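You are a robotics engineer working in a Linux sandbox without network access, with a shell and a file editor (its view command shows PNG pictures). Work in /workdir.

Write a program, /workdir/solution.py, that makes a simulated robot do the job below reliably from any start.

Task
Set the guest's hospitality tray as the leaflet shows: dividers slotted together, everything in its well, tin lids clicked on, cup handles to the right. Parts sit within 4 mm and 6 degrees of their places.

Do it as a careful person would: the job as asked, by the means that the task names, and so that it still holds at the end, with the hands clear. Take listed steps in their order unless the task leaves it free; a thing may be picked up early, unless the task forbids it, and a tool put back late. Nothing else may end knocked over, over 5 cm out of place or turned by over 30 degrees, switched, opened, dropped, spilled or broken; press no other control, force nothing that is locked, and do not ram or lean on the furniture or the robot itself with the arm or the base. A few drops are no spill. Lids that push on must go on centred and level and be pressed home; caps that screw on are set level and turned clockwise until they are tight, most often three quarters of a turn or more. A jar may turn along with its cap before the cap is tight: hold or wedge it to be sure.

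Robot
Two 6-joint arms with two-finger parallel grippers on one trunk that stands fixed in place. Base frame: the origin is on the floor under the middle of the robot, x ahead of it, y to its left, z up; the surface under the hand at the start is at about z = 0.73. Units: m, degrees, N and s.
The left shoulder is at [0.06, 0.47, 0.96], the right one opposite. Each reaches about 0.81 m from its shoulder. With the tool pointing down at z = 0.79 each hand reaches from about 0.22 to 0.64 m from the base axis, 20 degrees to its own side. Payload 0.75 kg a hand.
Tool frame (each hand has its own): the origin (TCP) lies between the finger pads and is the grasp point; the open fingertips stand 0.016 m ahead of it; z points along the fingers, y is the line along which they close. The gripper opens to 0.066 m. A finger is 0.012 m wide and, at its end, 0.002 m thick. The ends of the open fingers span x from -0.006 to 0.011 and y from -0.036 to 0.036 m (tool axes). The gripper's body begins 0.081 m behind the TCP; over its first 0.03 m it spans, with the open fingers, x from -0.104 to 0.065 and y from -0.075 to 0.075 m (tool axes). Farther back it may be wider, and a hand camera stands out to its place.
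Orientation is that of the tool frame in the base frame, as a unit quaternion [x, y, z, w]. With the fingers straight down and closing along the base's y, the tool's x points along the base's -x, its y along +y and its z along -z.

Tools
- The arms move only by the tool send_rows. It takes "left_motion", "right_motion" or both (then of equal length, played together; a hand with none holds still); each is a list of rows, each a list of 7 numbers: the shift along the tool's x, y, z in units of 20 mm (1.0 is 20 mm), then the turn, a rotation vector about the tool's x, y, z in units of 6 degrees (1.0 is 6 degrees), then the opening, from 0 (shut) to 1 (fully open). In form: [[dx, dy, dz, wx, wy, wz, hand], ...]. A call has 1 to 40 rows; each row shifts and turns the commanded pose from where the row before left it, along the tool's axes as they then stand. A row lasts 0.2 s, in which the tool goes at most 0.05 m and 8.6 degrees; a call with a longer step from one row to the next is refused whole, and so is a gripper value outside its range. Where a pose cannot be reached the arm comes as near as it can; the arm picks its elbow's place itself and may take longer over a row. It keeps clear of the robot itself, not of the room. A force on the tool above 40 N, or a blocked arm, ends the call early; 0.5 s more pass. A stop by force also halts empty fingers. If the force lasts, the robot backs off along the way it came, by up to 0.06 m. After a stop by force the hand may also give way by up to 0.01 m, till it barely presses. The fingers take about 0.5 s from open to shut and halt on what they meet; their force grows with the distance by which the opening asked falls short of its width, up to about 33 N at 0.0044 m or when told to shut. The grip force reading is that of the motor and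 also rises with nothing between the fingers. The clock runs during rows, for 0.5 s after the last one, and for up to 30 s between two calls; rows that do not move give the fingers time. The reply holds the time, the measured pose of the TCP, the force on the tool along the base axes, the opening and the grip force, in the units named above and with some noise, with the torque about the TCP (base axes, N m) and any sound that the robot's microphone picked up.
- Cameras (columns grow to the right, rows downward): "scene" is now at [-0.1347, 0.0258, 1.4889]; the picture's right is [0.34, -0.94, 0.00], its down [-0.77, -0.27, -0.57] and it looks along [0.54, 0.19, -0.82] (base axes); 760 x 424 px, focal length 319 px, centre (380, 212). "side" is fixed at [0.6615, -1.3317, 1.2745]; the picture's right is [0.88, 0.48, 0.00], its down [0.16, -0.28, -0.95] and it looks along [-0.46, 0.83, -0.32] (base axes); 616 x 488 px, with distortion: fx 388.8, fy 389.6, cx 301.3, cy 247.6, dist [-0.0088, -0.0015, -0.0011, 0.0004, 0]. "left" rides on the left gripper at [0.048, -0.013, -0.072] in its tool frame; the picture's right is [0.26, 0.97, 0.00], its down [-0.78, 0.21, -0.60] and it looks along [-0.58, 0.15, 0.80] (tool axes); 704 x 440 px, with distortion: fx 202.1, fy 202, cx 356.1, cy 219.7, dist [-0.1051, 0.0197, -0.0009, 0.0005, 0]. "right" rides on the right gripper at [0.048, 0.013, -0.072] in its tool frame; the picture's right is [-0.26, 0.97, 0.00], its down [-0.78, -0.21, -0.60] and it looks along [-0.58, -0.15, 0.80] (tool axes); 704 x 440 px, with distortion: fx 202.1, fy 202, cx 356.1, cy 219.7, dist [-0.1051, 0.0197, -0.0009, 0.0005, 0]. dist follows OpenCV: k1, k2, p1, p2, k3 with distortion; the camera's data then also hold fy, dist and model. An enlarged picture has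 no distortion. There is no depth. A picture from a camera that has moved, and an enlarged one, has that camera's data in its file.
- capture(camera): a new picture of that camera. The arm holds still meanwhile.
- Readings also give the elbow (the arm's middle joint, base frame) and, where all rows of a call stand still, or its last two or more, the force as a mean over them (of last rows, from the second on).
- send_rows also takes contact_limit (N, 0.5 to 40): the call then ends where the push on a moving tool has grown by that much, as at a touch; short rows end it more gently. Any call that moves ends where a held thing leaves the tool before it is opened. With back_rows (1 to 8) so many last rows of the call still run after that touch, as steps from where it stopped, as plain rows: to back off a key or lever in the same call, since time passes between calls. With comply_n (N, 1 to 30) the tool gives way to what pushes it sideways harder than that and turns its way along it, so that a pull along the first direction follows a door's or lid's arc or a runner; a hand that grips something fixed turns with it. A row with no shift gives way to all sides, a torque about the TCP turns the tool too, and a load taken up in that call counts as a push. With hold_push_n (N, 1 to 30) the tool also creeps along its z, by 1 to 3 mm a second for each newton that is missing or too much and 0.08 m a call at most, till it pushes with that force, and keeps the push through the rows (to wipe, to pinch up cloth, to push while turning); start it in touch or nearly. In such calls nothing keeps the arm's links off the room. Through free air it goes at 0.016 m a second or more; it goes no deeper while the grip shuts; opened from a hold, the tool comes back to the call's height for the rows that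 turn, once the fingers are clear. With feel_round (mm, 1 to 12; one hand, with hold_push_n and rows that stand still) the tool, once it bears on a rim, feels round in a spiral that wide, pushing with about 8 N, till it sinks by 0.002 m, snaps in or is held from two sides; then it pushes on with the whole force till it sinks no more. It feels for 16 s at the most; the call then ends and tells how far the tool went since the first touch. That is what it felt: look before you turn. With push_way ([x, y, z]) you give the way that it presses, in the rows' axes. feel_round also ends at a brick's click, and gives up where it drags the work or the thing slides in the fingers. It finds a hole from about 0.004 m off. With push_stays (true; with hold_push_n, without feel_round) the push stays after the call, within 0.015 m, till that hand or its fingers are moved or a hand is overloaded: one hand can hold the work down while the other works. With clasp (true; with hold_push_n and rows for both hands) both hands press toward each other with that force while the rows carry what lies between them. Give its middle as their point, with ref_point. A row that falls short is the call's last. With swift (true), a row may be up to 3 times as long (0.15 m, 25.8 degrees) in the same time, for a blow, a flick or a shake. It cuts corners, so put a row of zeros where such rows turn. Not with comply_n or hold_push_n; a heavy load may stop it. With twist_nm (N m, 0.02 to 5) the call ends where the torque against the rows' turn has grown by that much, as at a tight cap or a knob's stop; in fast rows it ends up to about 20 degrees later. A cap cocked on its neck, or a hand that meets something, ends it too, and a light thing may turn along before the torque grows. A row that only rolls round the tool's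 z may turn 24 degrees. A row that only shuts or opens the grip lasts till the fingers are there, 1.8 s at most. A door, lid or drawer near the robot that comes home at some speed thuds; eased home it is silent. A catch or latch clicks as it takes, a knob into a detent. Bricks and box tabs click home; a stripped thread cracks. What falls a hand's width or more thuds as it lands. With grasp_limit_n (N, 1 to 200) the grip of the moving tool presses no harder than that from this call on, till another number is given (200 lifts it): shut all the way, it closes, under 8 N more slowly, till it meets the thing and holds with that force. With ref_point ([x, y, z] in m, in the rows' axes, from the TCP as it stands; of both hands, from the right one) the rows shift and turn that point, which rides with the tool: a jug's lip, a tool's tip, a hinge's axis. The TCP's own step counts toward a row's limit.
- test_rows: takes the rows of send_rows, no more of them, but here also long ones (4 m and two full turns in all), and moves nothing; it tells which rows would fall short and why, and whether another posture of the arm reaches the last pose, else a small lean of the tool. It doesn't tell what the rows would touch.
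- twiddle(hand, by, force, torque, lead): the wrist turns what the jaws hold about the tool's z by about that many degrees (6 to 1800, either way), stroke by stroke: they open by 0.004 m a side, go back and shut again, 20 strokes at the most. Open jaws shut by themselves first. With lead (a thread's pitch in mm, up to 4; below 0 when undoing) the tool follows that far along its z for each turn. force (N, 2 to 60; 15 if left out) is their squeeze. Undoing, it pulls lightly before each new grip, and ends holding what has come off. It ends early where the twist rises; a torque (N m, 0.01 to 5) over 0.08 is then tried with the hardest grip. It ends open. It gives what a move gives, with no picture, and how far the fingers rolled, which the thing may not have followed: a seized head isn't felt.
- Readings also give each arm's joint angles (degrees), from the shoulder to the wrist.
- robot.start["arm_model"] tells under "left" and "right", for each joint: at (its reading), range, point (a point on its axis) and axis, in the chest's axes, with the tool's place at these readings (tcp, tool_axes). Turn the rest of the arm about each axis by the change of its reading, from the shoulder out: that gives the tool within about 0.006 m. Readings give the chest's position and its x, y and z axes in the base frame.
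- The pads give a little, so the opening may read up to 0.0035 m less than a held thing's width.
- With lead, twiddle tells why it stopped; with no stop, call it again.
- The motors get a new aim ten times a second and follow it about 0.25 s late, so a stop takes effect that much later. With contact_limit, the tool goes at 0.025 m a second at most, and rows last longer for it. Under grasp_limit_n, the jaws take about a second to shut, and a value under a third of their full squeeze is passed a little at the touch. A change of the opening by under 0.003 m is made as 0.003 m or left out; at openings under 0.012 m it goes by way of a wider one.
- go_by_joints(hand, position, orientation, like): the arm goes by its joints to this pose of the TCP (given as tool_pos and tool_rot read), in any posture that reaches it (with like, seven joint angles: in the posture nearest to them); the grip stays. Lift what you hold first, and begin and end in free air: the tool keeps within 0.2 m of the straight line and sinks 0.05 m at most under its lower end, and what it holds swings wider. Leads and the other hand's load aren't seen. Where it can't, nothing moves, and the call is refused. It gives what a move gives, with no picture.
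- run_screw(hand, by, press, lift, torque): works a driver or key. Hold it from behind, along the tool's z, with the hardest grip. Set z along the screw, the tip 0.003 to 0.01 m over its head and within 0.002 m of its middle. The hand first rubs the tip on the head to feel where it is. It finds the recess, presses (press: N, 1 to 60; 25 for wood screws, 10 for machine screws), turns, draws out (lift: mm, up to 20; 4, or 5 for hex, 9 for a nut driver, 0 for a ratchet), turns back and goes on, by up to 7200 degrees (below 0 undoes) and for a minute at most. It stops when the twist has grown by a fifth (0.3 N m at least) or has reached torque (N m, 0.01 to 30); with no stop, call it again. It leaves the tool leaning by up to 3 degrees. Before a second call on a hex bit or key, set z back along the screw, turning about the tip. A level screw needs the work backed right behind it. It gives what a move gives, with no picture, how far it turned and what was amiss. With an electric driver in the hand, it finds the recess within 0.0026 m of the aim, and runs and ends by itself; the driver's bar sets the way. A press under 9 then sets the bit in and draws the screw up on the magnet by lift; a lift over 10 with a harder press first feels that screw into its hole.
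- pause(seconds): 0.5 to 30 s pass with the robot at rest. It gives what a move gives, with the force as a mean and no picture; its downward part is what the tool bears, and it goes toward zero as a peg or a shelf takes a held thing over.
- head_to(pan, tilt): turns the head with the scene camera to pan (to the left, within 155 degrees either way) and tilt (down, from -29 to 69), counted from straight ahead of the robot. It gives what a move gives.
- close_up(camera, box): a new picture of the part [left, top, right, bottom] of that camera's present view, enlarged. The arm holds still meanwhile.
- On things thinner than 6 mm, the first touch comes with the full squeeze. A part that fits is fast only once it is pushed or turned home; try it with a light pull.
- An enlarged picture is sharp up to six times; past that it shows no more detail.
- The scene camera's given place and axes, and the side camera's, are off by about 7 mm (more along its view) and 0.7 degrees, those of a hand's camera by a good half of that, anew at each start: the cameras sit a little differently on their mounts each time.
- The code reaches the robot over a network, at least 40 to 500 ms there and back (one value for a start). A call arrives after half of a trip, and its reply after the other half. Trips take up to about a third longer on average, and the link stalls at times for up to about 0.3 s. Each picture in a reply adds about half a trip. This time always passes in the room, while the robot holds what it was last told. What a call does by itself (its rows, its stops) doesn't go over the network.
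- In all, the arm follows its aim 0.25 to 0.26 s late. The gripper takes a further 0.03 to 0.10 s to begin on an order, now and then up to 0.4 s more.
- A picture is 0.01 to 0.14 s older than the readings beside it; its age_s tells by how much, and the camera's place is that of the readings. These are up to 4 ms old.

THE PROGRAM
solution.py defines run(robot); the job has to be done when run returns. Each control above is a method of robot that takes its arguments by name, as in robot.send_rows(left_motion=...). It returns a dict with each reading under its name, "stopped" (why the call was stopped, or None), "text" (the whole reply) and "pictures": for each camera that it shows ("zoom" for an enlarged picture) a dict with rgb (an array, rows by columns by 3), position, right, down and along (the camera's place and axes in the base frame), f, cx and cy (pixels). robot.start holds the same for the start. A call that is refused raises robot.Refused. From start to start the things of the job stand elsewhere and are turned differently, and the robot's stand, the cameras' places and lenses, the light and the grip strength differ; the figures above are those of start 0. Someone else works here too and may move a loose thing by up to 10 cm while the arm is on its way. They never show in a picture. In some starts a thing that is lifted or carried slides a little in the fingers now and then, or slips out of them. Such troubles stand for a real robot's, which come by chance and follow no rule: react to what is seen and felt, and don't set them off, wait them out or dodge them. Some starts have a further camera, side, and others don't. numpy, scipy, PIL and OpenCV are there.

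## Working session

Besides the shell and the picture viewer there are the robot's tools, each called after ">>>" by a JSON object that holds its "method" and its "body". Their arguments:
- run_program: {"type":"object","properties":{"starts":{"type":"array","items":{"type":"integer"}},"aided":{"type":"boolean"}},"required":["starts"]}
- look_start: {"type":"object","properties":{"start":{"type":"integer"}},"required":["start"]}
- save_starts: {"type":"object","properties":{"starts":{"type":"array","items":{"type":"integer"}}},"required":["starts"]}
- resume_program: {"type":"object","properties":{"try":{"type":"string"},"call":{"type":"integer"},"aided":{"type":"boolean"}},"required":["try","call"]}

Start 0 reads:
clock: 0.0
left_tool_pos: [0.3161, 0.1601, 1.0394]
left_tool_rot: [0.0, 1.0, 0.005, -0.004]
left_wrist_force: [-0.8, 0.1, 0.3]
left_ft_torque: [0.0, 0.0, -0.01]
left_gripper_width: 0.0659
left_grip_force: 0.0
left_joint angles: [50.4, 8.8, 0.0, 82.7, 0.1, 89.2, 50.3]
left_elbow: [0.1269, 0.389, 1.2471]
right_tool_pos: [0.3496, -0.0536, 0.9764]
right_tool_rot: [0.0, 1.0, -0.006, -0.004]
right_wrist_force: [0.3, 0.7, 0.0]
right_ft_torque: [0.0, 0.03, 0.04]
right_gripper_width: 0.0659
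right_grip_force: 0.0
right_joint angles: [55.2, 32.2, 0.0, 59.0, 0.0, 89.7, 55.1]
right_elbow: [0.1801, -0.297, 1.1821]
chest position: [0.0001, -0.0001, 0.96]
chest axes: [[1.0, 0.0, 0.0], [0.0, 1.0, 0.0], [0.0, 0.0, 1.0]]
head pan, tilt: [19.6, 55.0]
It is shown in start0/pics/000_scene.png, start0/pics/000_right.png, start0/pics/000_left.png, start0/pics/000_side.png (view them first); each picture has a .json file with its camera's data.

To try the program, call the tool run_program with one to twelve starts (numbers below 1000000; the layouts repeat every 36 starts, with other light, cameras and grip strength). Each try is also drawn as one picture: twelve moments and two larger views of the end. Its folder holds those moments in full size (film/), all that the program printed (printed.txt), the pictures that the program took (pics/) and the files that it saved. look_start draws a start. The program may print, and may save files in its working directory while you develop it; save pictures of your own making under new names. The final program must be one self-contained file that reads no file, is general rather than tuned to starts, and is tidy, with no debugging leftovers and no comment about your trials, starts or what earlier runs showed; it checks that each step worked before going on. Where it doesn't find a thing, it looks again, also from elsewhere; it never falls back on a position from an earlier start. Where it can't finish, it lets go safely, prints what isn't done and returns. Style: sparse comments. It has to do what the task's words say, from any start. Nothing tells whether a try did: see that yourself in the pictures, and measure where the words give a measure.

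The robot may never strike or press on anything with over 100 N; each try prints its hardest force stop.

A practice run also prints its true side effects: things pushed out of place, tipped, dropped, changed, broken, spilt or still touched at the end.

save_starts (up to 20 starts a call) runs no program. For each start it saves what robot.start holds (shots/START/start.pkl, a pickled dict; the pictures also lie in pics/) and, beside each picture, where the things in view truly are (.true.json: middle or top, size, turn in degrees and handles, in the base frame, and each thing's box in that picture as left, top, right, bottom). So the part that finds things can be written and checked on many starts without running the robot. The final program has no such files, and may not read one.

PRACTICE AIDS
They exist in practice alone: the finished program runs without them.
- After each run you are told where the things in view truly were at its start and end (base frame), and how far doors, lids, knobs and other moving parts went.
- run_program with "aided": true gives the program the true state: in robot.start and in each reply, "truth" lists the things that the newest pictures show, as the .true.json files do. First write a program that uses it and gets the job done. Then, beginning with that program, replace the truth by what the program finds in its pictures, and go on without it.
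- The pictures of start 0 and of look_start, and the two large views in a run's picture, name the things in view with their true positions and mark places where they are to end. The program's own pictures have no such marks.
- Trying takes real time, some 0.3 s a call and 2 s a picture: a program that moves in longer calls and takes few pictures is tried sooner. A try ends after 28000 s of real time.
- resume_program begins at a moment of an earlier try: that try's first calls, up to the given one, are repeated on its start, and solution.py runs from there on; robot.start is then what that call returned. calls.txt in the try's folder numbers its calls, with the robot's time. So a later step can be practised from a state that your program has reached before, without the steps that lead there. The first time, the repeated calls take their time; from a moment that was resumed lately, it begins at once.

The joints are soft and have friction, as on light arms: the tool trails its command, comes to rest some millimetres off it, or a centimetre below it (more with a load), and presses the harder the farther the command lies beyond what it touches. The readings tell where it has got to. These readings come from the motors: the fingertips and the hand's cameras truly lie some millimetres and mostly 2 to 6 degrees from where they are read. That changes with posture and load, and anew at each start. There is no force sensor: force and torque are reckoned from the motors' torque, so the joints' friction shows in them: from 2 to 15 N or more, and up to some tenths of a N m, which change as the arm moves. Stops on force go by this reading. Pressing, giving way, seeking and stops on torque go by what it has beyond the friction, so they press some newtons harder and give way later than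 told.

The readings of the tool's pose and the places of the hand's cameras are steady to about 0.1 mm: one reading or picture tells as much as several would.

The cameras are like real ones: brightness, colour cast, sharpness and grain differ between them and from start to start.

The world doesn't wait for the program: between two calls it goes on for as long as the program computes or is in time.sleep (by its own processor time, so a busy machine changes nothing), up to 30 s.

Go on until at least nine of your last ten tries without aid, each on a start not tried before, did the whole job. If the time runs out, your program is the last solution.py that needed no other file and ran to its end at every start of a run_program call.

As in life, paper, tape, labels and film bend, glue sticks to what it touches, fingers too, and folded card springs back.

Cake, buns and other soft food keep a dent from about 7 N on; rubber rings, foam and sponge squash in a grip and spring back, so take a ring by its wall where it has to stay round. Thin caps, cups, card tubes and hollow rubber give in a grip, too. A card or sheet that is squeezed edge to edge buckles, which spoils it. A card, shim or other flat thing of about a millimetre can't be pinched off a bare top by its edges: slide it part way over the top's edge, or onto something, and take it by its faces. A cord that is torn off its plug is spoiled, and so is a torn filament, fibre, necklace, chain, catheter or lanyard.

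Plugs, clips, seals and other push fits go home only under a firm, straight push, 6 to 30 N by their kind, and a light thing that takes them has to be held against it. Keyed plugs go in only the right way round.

```bash
cd /workdir; ls -laR . | head -60; nproc; free -g; python3 -c "import numpy, scipy, cv2, PIL; print(numpy.__version__, scipy.__version__, cv2.__version__, PIL.__version__)"; python3 --version
```

```text
.:
total 16
drwxr-xr-x  4 agent agent 4096 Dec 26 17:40 .
drwxr-xr-x 22 root  root  4096 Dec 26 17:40 ..
drwxr-xr-x  2 agent agent 4096 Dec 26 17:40 pics
drwxr-xr-x  3 agent agent 4096 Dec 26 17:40 start0

./pics:
total 8
drwxr-xr-x 2 agent agent 4096 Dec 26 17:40 .
drwxr-xr-x 4 agent agent 4096 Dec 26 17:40 ..

./start0:
total 12
drwxr-xr-x 3 agent agent 4096 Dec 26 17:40 .
drwxr-xr-x 4 agent agent 4096 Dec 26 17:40 ..
drwxr-xr-x 2 agent agent 4096 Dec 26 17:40 pics

./start0/pics:
total 1800
drwxr-xr-x 2 agent agent   4096 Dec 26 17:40 .
drwxr-xr-x 3 agent agent   4096 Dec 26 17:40 ..
-rw-r--r-- 1 agent agent    277 Jan  1  1970 000_left.json
-rw-r--r-- 1 agent agent 482677 Jan  1  1970 000_left.png
-rw-r--r-- 1 agent agent    277 Jan  1  1970 000_right.json
-rw-r--r-- 1 agent agent 374417 Jan  1  1970 000_right.png
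-rw-r--r-- 1 agent agent    199 Jan  1  1970 000_scene.json
-rw-r--r-- 1 agent agent 543987 Jan  1  1970 000_scene.png
-rw-r--r-- 1 agent agent    278 Jan  1  1970 000_side.json
-rw-r--r-- 1 agent agent 410914 Jan  1  1970 000_side.png
2
               total        used        free      shared  buff/cache   available
Mem:               3           0           3           0           0           3
Swap:              0           0           0
2.3.5 1.16.1 4.12.0 12.3.0
Python 3.13.15
```

View /workdir/start0/pics/000_scene.png

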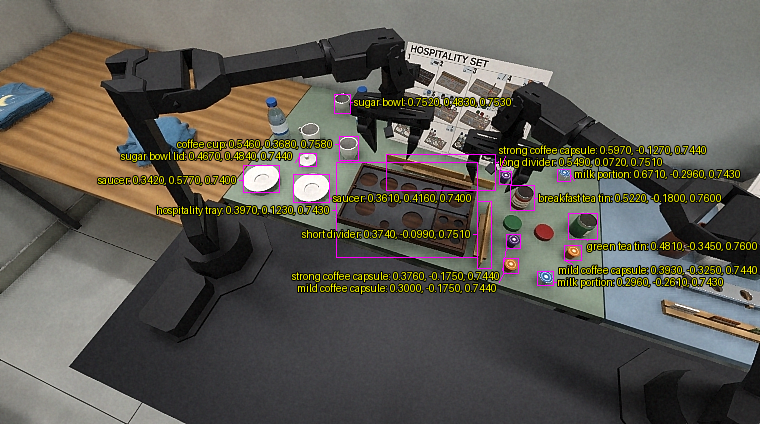

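View /workdir/start0/pics/000_right.png

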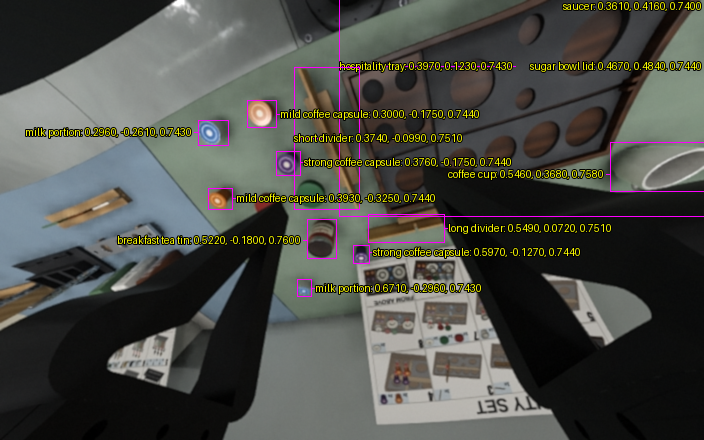

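View /workdir/start0/pics/000_left.png

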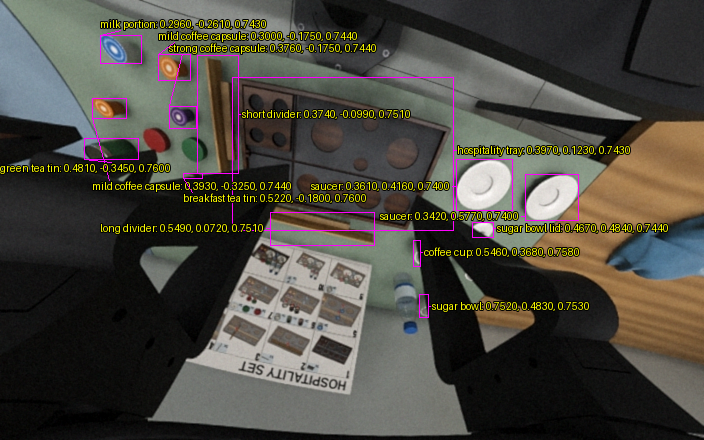

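View /workdir/start0/pics/000_side.png

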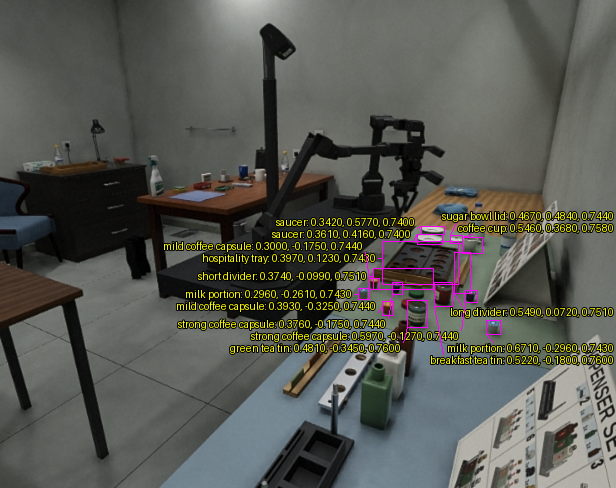

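>>> {"method": "save_starts", "body": {"starts": [0,1,2,3,4,5,6,7,8,9,10,11,12,13,14,15,16,17,18,19]}}

```text
shots/0: start.pkl, pics/000_scene.true.json, pics/000_right.true.json, pics/000_left.true.json, pics/000_side.true.json
shots/1: start.pkl, pics/000_scene.true.json, pics/000_right.true.json, pics/000_left.true.json, pics/000_side.true.json
shots/2: start.pkl, pics/000_scene.true.json, pics/000_right.true.json, pics/000_left.true.json, pics/000_side.true.json
shots/3: start.pkl, pics/000_scene.true.json, pics/000_right.true.json, pics/000_left.true.json, pics/000_side.true.json
shots/4: start.pkl, pics/000_scene.true.json, pics/000_right.true.json, pics/000_left.true.json, pics/000_side.true.json
shots/5: start.pkl, pics/000_scene.true.json, pics/000_right.true.json, pics/000_left.true.json, pics/000_side.true.json
shots/6: start.pkl, pics/000_scene.true.json, pics/000_right.true.json, pics/000_left.true.json, pics/000_side.true.json
shots/7: start.pkl, pics/000_scene.true.json, pics/000_right.true.json, pics/000_left.true.json, pics/000_side.true.json
shots/8: start.pkl, pics/000_scene.true.json, pics/000_right.true.json, pics/000_left.true.json, pics/000_side.true.json
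shots/9: start.pkl, pics/000_scene.true.json, pics/000_right.true.json, pics/000_left.true.json, pics/000_side.true.json
shots/10: start.pkl, pics/000_scene.true.json, pics/000_right.true.json, pics/000_left.true.json, pics/000_side.true.json
shots/11: start.pkl, pics/000_scene.true.json, pics/000_right.true.json, pics/000_left.true.json, pics/000_side.true.json
shots/12: start.pkl, pics/000_scene.true.json, pics/000_right.true.json, pics/000_left.true.json, pics/000_side.true.json
shots/13: start.pkl, pics/000_scene.true.json, pics/000_right.true.json, pics/000_left.true.json, pics/000_side.true.json
shots/14: start.pkl, pics/000_scene.true.json, pics/000_right.true.json, pics/000_left.true.json, pics/000_side.true.json
shots/15: start.pkl, pics/000_scene.true.json, pics/000_right.true.json, pics/000_left.true.json, pics/000_side.true.json
shots/16: start.pkl, pics/000_scene.true.json, pics/000_right.true.json, pics/000_left.true.json, pics/000_side.true.json
shots/17: start.pkl, pics/000_scene.true.json, pics/000_right.true.json, pics/000_left.true.json, pics/000_side.true.json
shots/18: start.pkl, pics/000_scene.true.json, pics/000_right.true.json, pics/000_left.true.json, pics/000_side.true.json
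shots/19: start.pkl, pics/000_scene.true.json, pics/000_right.true.json, pics/000_left.true.json, pics/000_side.true.json
```

```bash
cd /workdir; cat start0/pics/*.json; ls -R shots | head -40
```

```text
{"position": [0.2689, 0.1467, 1.1114], "right": [-0.2555, 0.9667, 0.0119], "down": [0.7806, 0.1991, 0.5924], "along": [0.5703, 0.1607, -0.8055], "f": 202.1, "cx": 356.1, "cy": 219.7, "fy": 202.0, "dist": [-0.1051, 0.0197, -0.0009, 0.0005, 0], "model": "radial", "age_s": 0.027}{"position": [0.3019, -0.041, 1.0492], "right": [0.2552, 0.9668, -0.0129], "down": [0.78, -0.1979, 0.5937], "along": [0.5714, -0.1616, -0.8045], "f": 202.1, "cx": 356.1, "cy": 219.7, "fy": 202.0, "dist": [-0.1051, 0.0197, -0.0009, 0.0005, 0], "model": "radial", "age_s": 0.034}{"position": [-0.1347, 0.0258, 1.4889], "right": [0.3354, -0.9421, 0.0], "down": [-0.7718, -0.2748, -0.5734], "along": [0.5402, 0.1923, -0.8193], "f": 319.1, "cx": 380.0, "cy": 212.0, "age_s": 0.051}{"position": [0.6615, -1.3317, 1.2745], "right": [0.8761, 0.4822, 0.0], "down": [0.1556, -0.2826, -0.9465], "along": [-0.4564, 0.8292, -0.3226], "f": 388.8, "cx": 301.3, "cy": 247.6, "fy": 389.6, "dist": [-0.0088, -0.0015, -0.0011, 0.0004, 0], "model": "radial", "age_s": 0.056}shots:
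0
1
10
11
12
13
14
15
16
17
18
19
2
3
4
5
6
7
8
9

shots/0:
pics
start.pkl

shots/0/pics:
000_left.json
000_left.png
000_left.true.json
000_right.json
000_right.png
000_right.true.json
000_scene.json
000_scene.png
000_scene.true.json
000_side.json
000_side.png
000_side.true.json
```

>>> {"method": "save_starts", "body": {"starts": [20,21,22,23,24,25,26,27,28,29,30,31,32,33,34,35]}}

```text
shots/20: start.pkl, pics/000_scene.true.json, pics/000_right.true.json, pics/000_left.true.json, pics/000_side.true.json
shots/21: start.pkl, pics/000_scene.true.json, pics/000_right.true.json, pics/000_left.true.json, pics/000_side.true.json
shots/22: start.pkl, pics/000_scene.true.json, pics/000_right.true.json, pics/000_left.true.json, pics/000_side.true.json
shots/23: start.pkl, pics/000_scene.true.json, pics/000_right.true.json, pics/000_left.true.json, pics/000_side.true.json
shots/24: start.pkl, pics/000_scene.true.json, pics/000_right.true.json, pics/000_left.true.json, pics/000_side.true.json
shots/25: start.pkl, pics/000_scene.true.json, pics/000_right.true.json, pics/000_left.true.json, pics/000_side.true.json
shots/26: start.pkl, pics/000_scene.true.json, pics/000_right.true.json, pics/000_left.true.json, pics/000_side.true.json
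shots/27: start.pkl, pics/000_scene.true.json, pics/000_right.true.json, pics/000_left.true.json, pics/000_side.true.json
shots/28: start.pkl, pics/000_scene.true.json, pics/000_right.true.json, pics/000_left.true.json, pics/000_side.true.json
shots/29: start.pkl, pics/000_scene.true.json, pics/000_right.true.json, pics/000_left.true.json, pics/000_side.true.json
shots/30: start.pkl, pics/000_scene.true.json, pics/000_right.true.json, pics/000_left.true.json, pics/000_side.true.json
shots/31: start.pkl, pics/000_scene.true.json, pics/000_right.true.json, pics/000_left.true.json, pics/000_side.true.json
shots/32: start.pkl, pics/000_scene.true.json, pics/000_right.true.json, pics/000_left.true.json, pics/000_side.true.json
shots/33: start.pkl, pics/000_scene.true.json, pics/000_right.true.json, pics/000_left.true.json, pics/000_side.true.json
shots/34: start.pkl, pics/000_scene.true.json, pics/000_right.true.json, pics/000_left.true.json, pics/000_side.true.json
shots/35: start.pkl, pics/000_scene.true.json, pics/000_right.true.json, pics/000_left.true.json, pics/000_side.true.json
```

```bash
cd /workdir; cat shots/0/pics/000_scene.true.json; echo; python3 -c "
import pickle
d=pickle.load(open('shots/0/start.pkl','rb'))
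for k,v in d.items():
    if k=='pictures':
        for c,p in v.items(): print(c,{a:(b.shape if a=='rgb' else b) for a,b in p.items()})
    else: print(k,':',v)
"
```

```text
{"time_s": 0.0, "things": [{"name": "hospitality tray", "centre": [0.397, 0.123, 0.743], "size": [0.36, 0.22, 0.026], "yaw": -88.0, "tilt": 0, "foot_top_z": [0.73, 0.756], "box": [336, 162, 477, 257]}, {"name": "long divider", "centre": [0.549, 0.072, 0.751], "size": [0.342, 0.004, 0.034], "yaw": -90.0, "tilt": 0, "foot_top_z": [0.734, 0.768], "box": [386, 154, 495, 190]}, {"name": "short divider", "centre": [0.374, -0.099, 0.751], "size": [0.202, 0.004, 0.034], "yaw": 2.0, "tilt": 0, "foot_top_z": [0.734, 0.768], "box": [477, 201, 491, 268]}, {"name": "strong coffee capsule", "centre": [0.376, -0.175, 0.744], "size": [0.032, 0.032, 0.029], "yaw": -10.0, "tilt": 0, "foot_top_z": [0.73, 0.759], "box": [506, 234, 520, 248]}, {"name": "strong coffee capsule", "centre": [0.597, -0.127, 0.744], "size": [0.032, 0.032, 0.029], "yaw": 77.0, "tilt": 0, "foot_top_z": [0.73, 0.759], "box": [499, 171, 511, 184]}, {"name": "mild coffee capsule", "centre": [0.393, -0.325, 0.744], "size": [0.032, 0.032, 0.029], "yaw": 140.0, "tilt": 0, "foot_top_z": [0.73, 0.759], "box": [564, 245, 581, 260]}, {"name": "mild coffee capsule", "centre": [0.3, -0.175, 0.744], "size": [0.032, 0.032, 0.029], "yaw": -131.0, "tilt": 0, "foot_top_z": [0.73, 0.759], "box": [503, 258, 518, 273]}, {"name": "milk portion", "centre": [0.296, -0.261, 0.743], "size": [0.032, 0.032, 0.027], "yaw": 46.0, "tilt": 0, "foot_top_z": [0.73, 0.757], "box": [537, 271, 553, 285]}, {"name": "milk portion", "centre": [0.671, -0.296, 0.743], "size": [0.032, 0.032, 0.027], "yaw": -144.0, "tilt": 0, "foot_top_z": [0.73, 0.757], "box": [557, 169, 570, 181]},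 {"name": "green tea tin", "centre": [0.481, -0.345, 0.76], "size": [0.048, 0.048, 0.06], "yaw": 2.0, "tilt": 0, "foot_top_z": [0.73, 0.79], "box": [568, 213, 597, 239]}, {"name": "breakfast tea tin", "centre": [0.522, -0.18, 0.76], "size": [0.048, 0.048, 0.06], "yaw": -91.0, "tilt": 0, "foot_top_z": [0.73, 0.79], "box": [510, 185, 534, 210]}, {"name": "sugar bowl", "centre": [0.752, 0.483, 0.753], "size": [0.056, 0.055, 0.046], "yaw": -11.0, "tilt": 0, "foot_top_z": [0.73, 0.776], "box": [334, 94, 350, 113]}, {"name": "sugar bowl lid", "centre": [0.467, 0.484, 0.744], "size": [0.056, 0.056, 0.028], "yaw": -96.0, "tilt": 0, "foot_top_z": [0.73, 0.758], "box": [299, 153, 316, 166]}, {"name": "saucer", "centre": [0.361, 0.416, 0.74], "size": [0.107, 0.107, 0.02], "yaw": -95.0, "tilt": 0, "foot_top_z": [0.73, 0.75], "box": [293, 174, 329, 202]}, {"name": "coffee cup", "centre": [0.546, 0.368, 0.758], "size": [0.079, 0.058, 0.056], "yaw": 7.0, "tilt": 0, "foot_top_z": [0.73, 0.786], "box": [339, 136, 358, 160]}, {"name": "saucer", "centre": [0.342, 0.577, 0.74], "size": [0.107, 0.107, 0.02], "yaw": 46.0, "tilt": 0, "foot_top_z": [0.73, 0.75], "box": [243, 165, 279, 192]}]}
stopped : None
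text : clock: 0.0
left_tool_pos: [0.3161, 0.1601, 1.0394]
left_tool_rot: [0.0, 1.0, 0.005, -0.004]
left_wrist_force: [-0.8, 0.1, 0.3]
left_ft_torque: [0.0, 0.0, -0.01]
left_gripper_width: 0.0659
left_grip_force: 0.0
left_joint angles: [50.4, 8.8, 0.0, 82.7, 0.1, 89.2, 50.3]
left_elbow: [0.1269, 0.389, 1.2471]
right_tool_pos: [0.3496, -0.0536, 0.9764]
right_tool_rot: [0.0, 1.0, -0.006, -0.004]
right_wrist_force: [0.3, 0.7, 0.0]
right_ft_torque: [0.0, 0.03, 0.04]
right_gripper_width: 0.0659
right_grip_force: 0.0
right_joint angles: [55.2, 32.2, 0.0, 59.0, 0.0, 89.7, 55.1]
right_elbow: [0.1801, -0.297, 1.1821]
chest position: [0.0001, -0.0001, 0.96]
chest axes: [[1.0, 0.0, 0.0], [0.0, 1.0, 0.0], [0.0, 0.0, 1.0]]
head pan, tilt: [19.6, 55.0]
clock : 0.0
left_tool_pos : [0.3161, 0.1601, 1.0394]
left_tool_rot : [0.0, 1.0, 0.005, -0.004]
left_wrist_force : [-0.8, 0.1, 0.3]
left_ft_torque : [0.0, 0.0, -0.01]
left_gripper_width : 0.0659
left_grip_force : 0.0
left_joint angles : [50.4, 8.8, 0.0, 82.7, 0.1, 89.2, 50.3]
left_elbow : [0.1269, 0.389, 1.2471]
right_tool_pos : [0.3496, -0.0536, 0.9764]
right_tool_rot : [0.0, 1.0, -0.006, -0.004]
right_wrist_force : [0.3, 0.7, 0.0]
right_ft_torque : [0.0, 0.03, 0.04]
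right_gripper_width : 0.0659
right_grip_force : 0.0
right_joint angles : [55.2, 32.2, 0.0, 59.0, 0.0, 89.7, 55.1]
right_elbow : [0.1801, -0.297, 1.1821]
chest position : [0.0001, -0.0001, 0.96]
chest axes : [[1.0, 0.0, 0.0], [0.0, 1.0, 0.0], [0.0, 0.0, 1.0]]
head pan, tilt : [19.6, 55.0]
scene {'position': array([-0.1347,  0.0258,  1.4889]), 'right': array([ 0.3354, -0.9421,  0.    ]), 'down': array([-0.7718, -0.2748, -0.5734]), 'along': array([ 0.5402,  0.1923, -0.8193]), 'f': 319.1, 'cx': 380.0, 'cy': 212.0, 'age_s': 0.051, 'rgb': (424, 760, 3)}
right {'position': array([ 0.3019, -0.041 ,  1.0492]), 'right': array([ 0.2552,  0.9668, -0.0129]), 'down': array([ 0.78  , -0.1979,  0.5937]), 'along': array([ 0.5714, -0.1616, -0.8045]), 'f': 202.1, 'cx': 356.1, 'cy': 219.7, 'fy': 202.0, 'dist': array([-0.1051,  0.0197, -0.0009,  0.0005,  0.    ]), 'model': 'radial', 'age_s': 0.034, 'rgb': (440, 704, 3)}
left {'position': array([0.2689, 0.1467, 1.1114]), 'right': array([-0.2555,  0.9667,  0.0119]), 'down': array([0.7806, 0.1991, 0.5924]), 'along': array([ 0.5703,  0.1607, -0.8055]), 'f': 202.1, 'cx': 356.1, 'cy': 219.7, 'fy': 202.0, 'dist': array([-0.1051,  0.0197, -0.0009,  0.0005,  0.    ]), 'model': 'radial', 'age_s': 0.027, 'rgb': (440, 704, 3)}
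side {'position': array([ 0.6615, -1.3317,  1.2745]), 'right': array([0.8761, 0.4822, 0.    ]), 'down': array([ 0.1556, -0.2826, -0.9465]), 'along': array([-0.4564,  0.8292, -0.3226]), 'f': 388.8, 'cx': 301.3, 'cy': 247.6, 'fy': 389.6, 'dist': array([-0.0088, -0.0015, -0.0011,  0.0004,  0.    ]), 'model': 'radial', 'age_s': 0.056, 'rgb': (488, 616, 3)}
arm_model : {'left': {'at': [50.41, 8.84, 0.0, 82.73, 0.06, 89.21, 50.34], 'range': [[-175.0, 175.0], [-104.0, 70.0], [0.0, 0.0], [2.0, 178.0], [-175.0, 175.0], [-105.0, 126.0], [-175.0, 175.0]], 'point': [[0.06, 0.47, -0.048], [0.06, 0.47, 0.0], [0.06, 0.47, 0.0], [0.1269, 0.3891, 0.2873], [0.2543, 0.2351, 0.2818], [0.318, 0.1581, 0.2791], [0.317, 0.1591, 0.1744]], 'axis': [[0.0, 0.0, -1.0], [0.7706, 0.6373, 0.0], [0.0, 0.0, 0.0], [0.7706, 0.6373, 0.0], [-0.6371, 0.7703, 0.0273], [0.7706, 0.6374, -0.0011], [0.0094, -0.0097, 0.9999]], 'slides': [False, False, False, False, False, False, False], 'tcp': [0.3162, 0.16, 0.0794], 'tool_axes': [[-1.0, 0.0003, 0.0086], [0.0004, 1.0, 0.0097], [-0.0086, 0.0097, -0.9999]]}, 'right': {'at': [55.18, 32.19, 0.0, 59.0, -0.02, 89.65, 55.11], 'range': [[-175.0, 175.0], [-104.0, 70.0], [0.0, 0.0], [2.0, 178.0], [-175.0, 175.0], [-105.0, 126.0], [-175.0, 175.0]], 'point': [[0.06, -0.47, -0.0481], [0.06, -0.47, 0.0], [0.06, -0.47, 0.0], [0.18, -0.2974, 0.2222], [0.2942, -0.1333, 0.2181], [0.3513, -0.0512, 0.216], [0.3504, -0.0525, 0.1113]], 'axis': [[0.0, 0.0, 1.0], [-0.821, 0.571, 0.0], [0.0, 0.0, 0.0], [-0.821, 0.571, 0.0], [0.5709, 0.8208, -0.0206], [-0.821, 0.571, -0.0003], [-0.0081, -0.0122, -0.9999]], 'slides': [False, False, False, False, False, False, False], 'tcp': [0.3497, -0.0536, 0.0163], 'tool_axes': [[-1.0, -0.0004, 0.0073], [-0.0005, 0.9999, -0.0122], [-0.0073, -0.0122, -0.9999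]]}}
```

```bash
cd /workdir; mkdir -p tools view; cat > tools/mont.py <<'EOF'
import sys, cv2, numpy as np
def mont(files, out, cols=2, scale=1.0, crop=None, label=True):
    ims=[]
    for f in files:
        im=cv2.imread(f) if isinstance(f,str) else f
        if crop: im=im[crop[1]:crop[3],crop[0]:crop[2]]
        im=cv2.resize(im,None,fx=scale,fy=scale,interpolation=cv2.INTER_CUBIC if scale>1 else cv2.INTER_AREA)
        if label and isinstance(f,str): cv2.putText(im,f[-34:],(3,12),cv2.FONT_HERSHEY_SIMPLEX,0.4,(0,255,255),1)
        ims.append(im)
    h=max(i.shape[0] for i in ims); w=max(i.shape[1] for i in ims)
    rows=(len(ims)+cols-1)//cols
    M=np.zeros((rows*h,cols*w,3),np.uint8)
    for k,i in enumerate(ims):
        M[(k//cols)*h:(k//cols)*h+i.shape[0],(k%cols)*w:(k%cols)*w+i.shape[1]]=i
    cv2.imwrite(out,M)
if __name__=='__main__':
    mont(sys.argv[4:],sys.argv[1],int(sys.argv[2]),float(sys.argv[3]))
EOF
python3 tools/mont.py view/a.png 2 1 shots/{0,1,2,3,4,5}/pics/000_scene.png
python3 tools/mont.py view/b.png 2 1 shots/{6,7,8,9,10,11}/pics/000_scene.png
```

```text
(no output)
```

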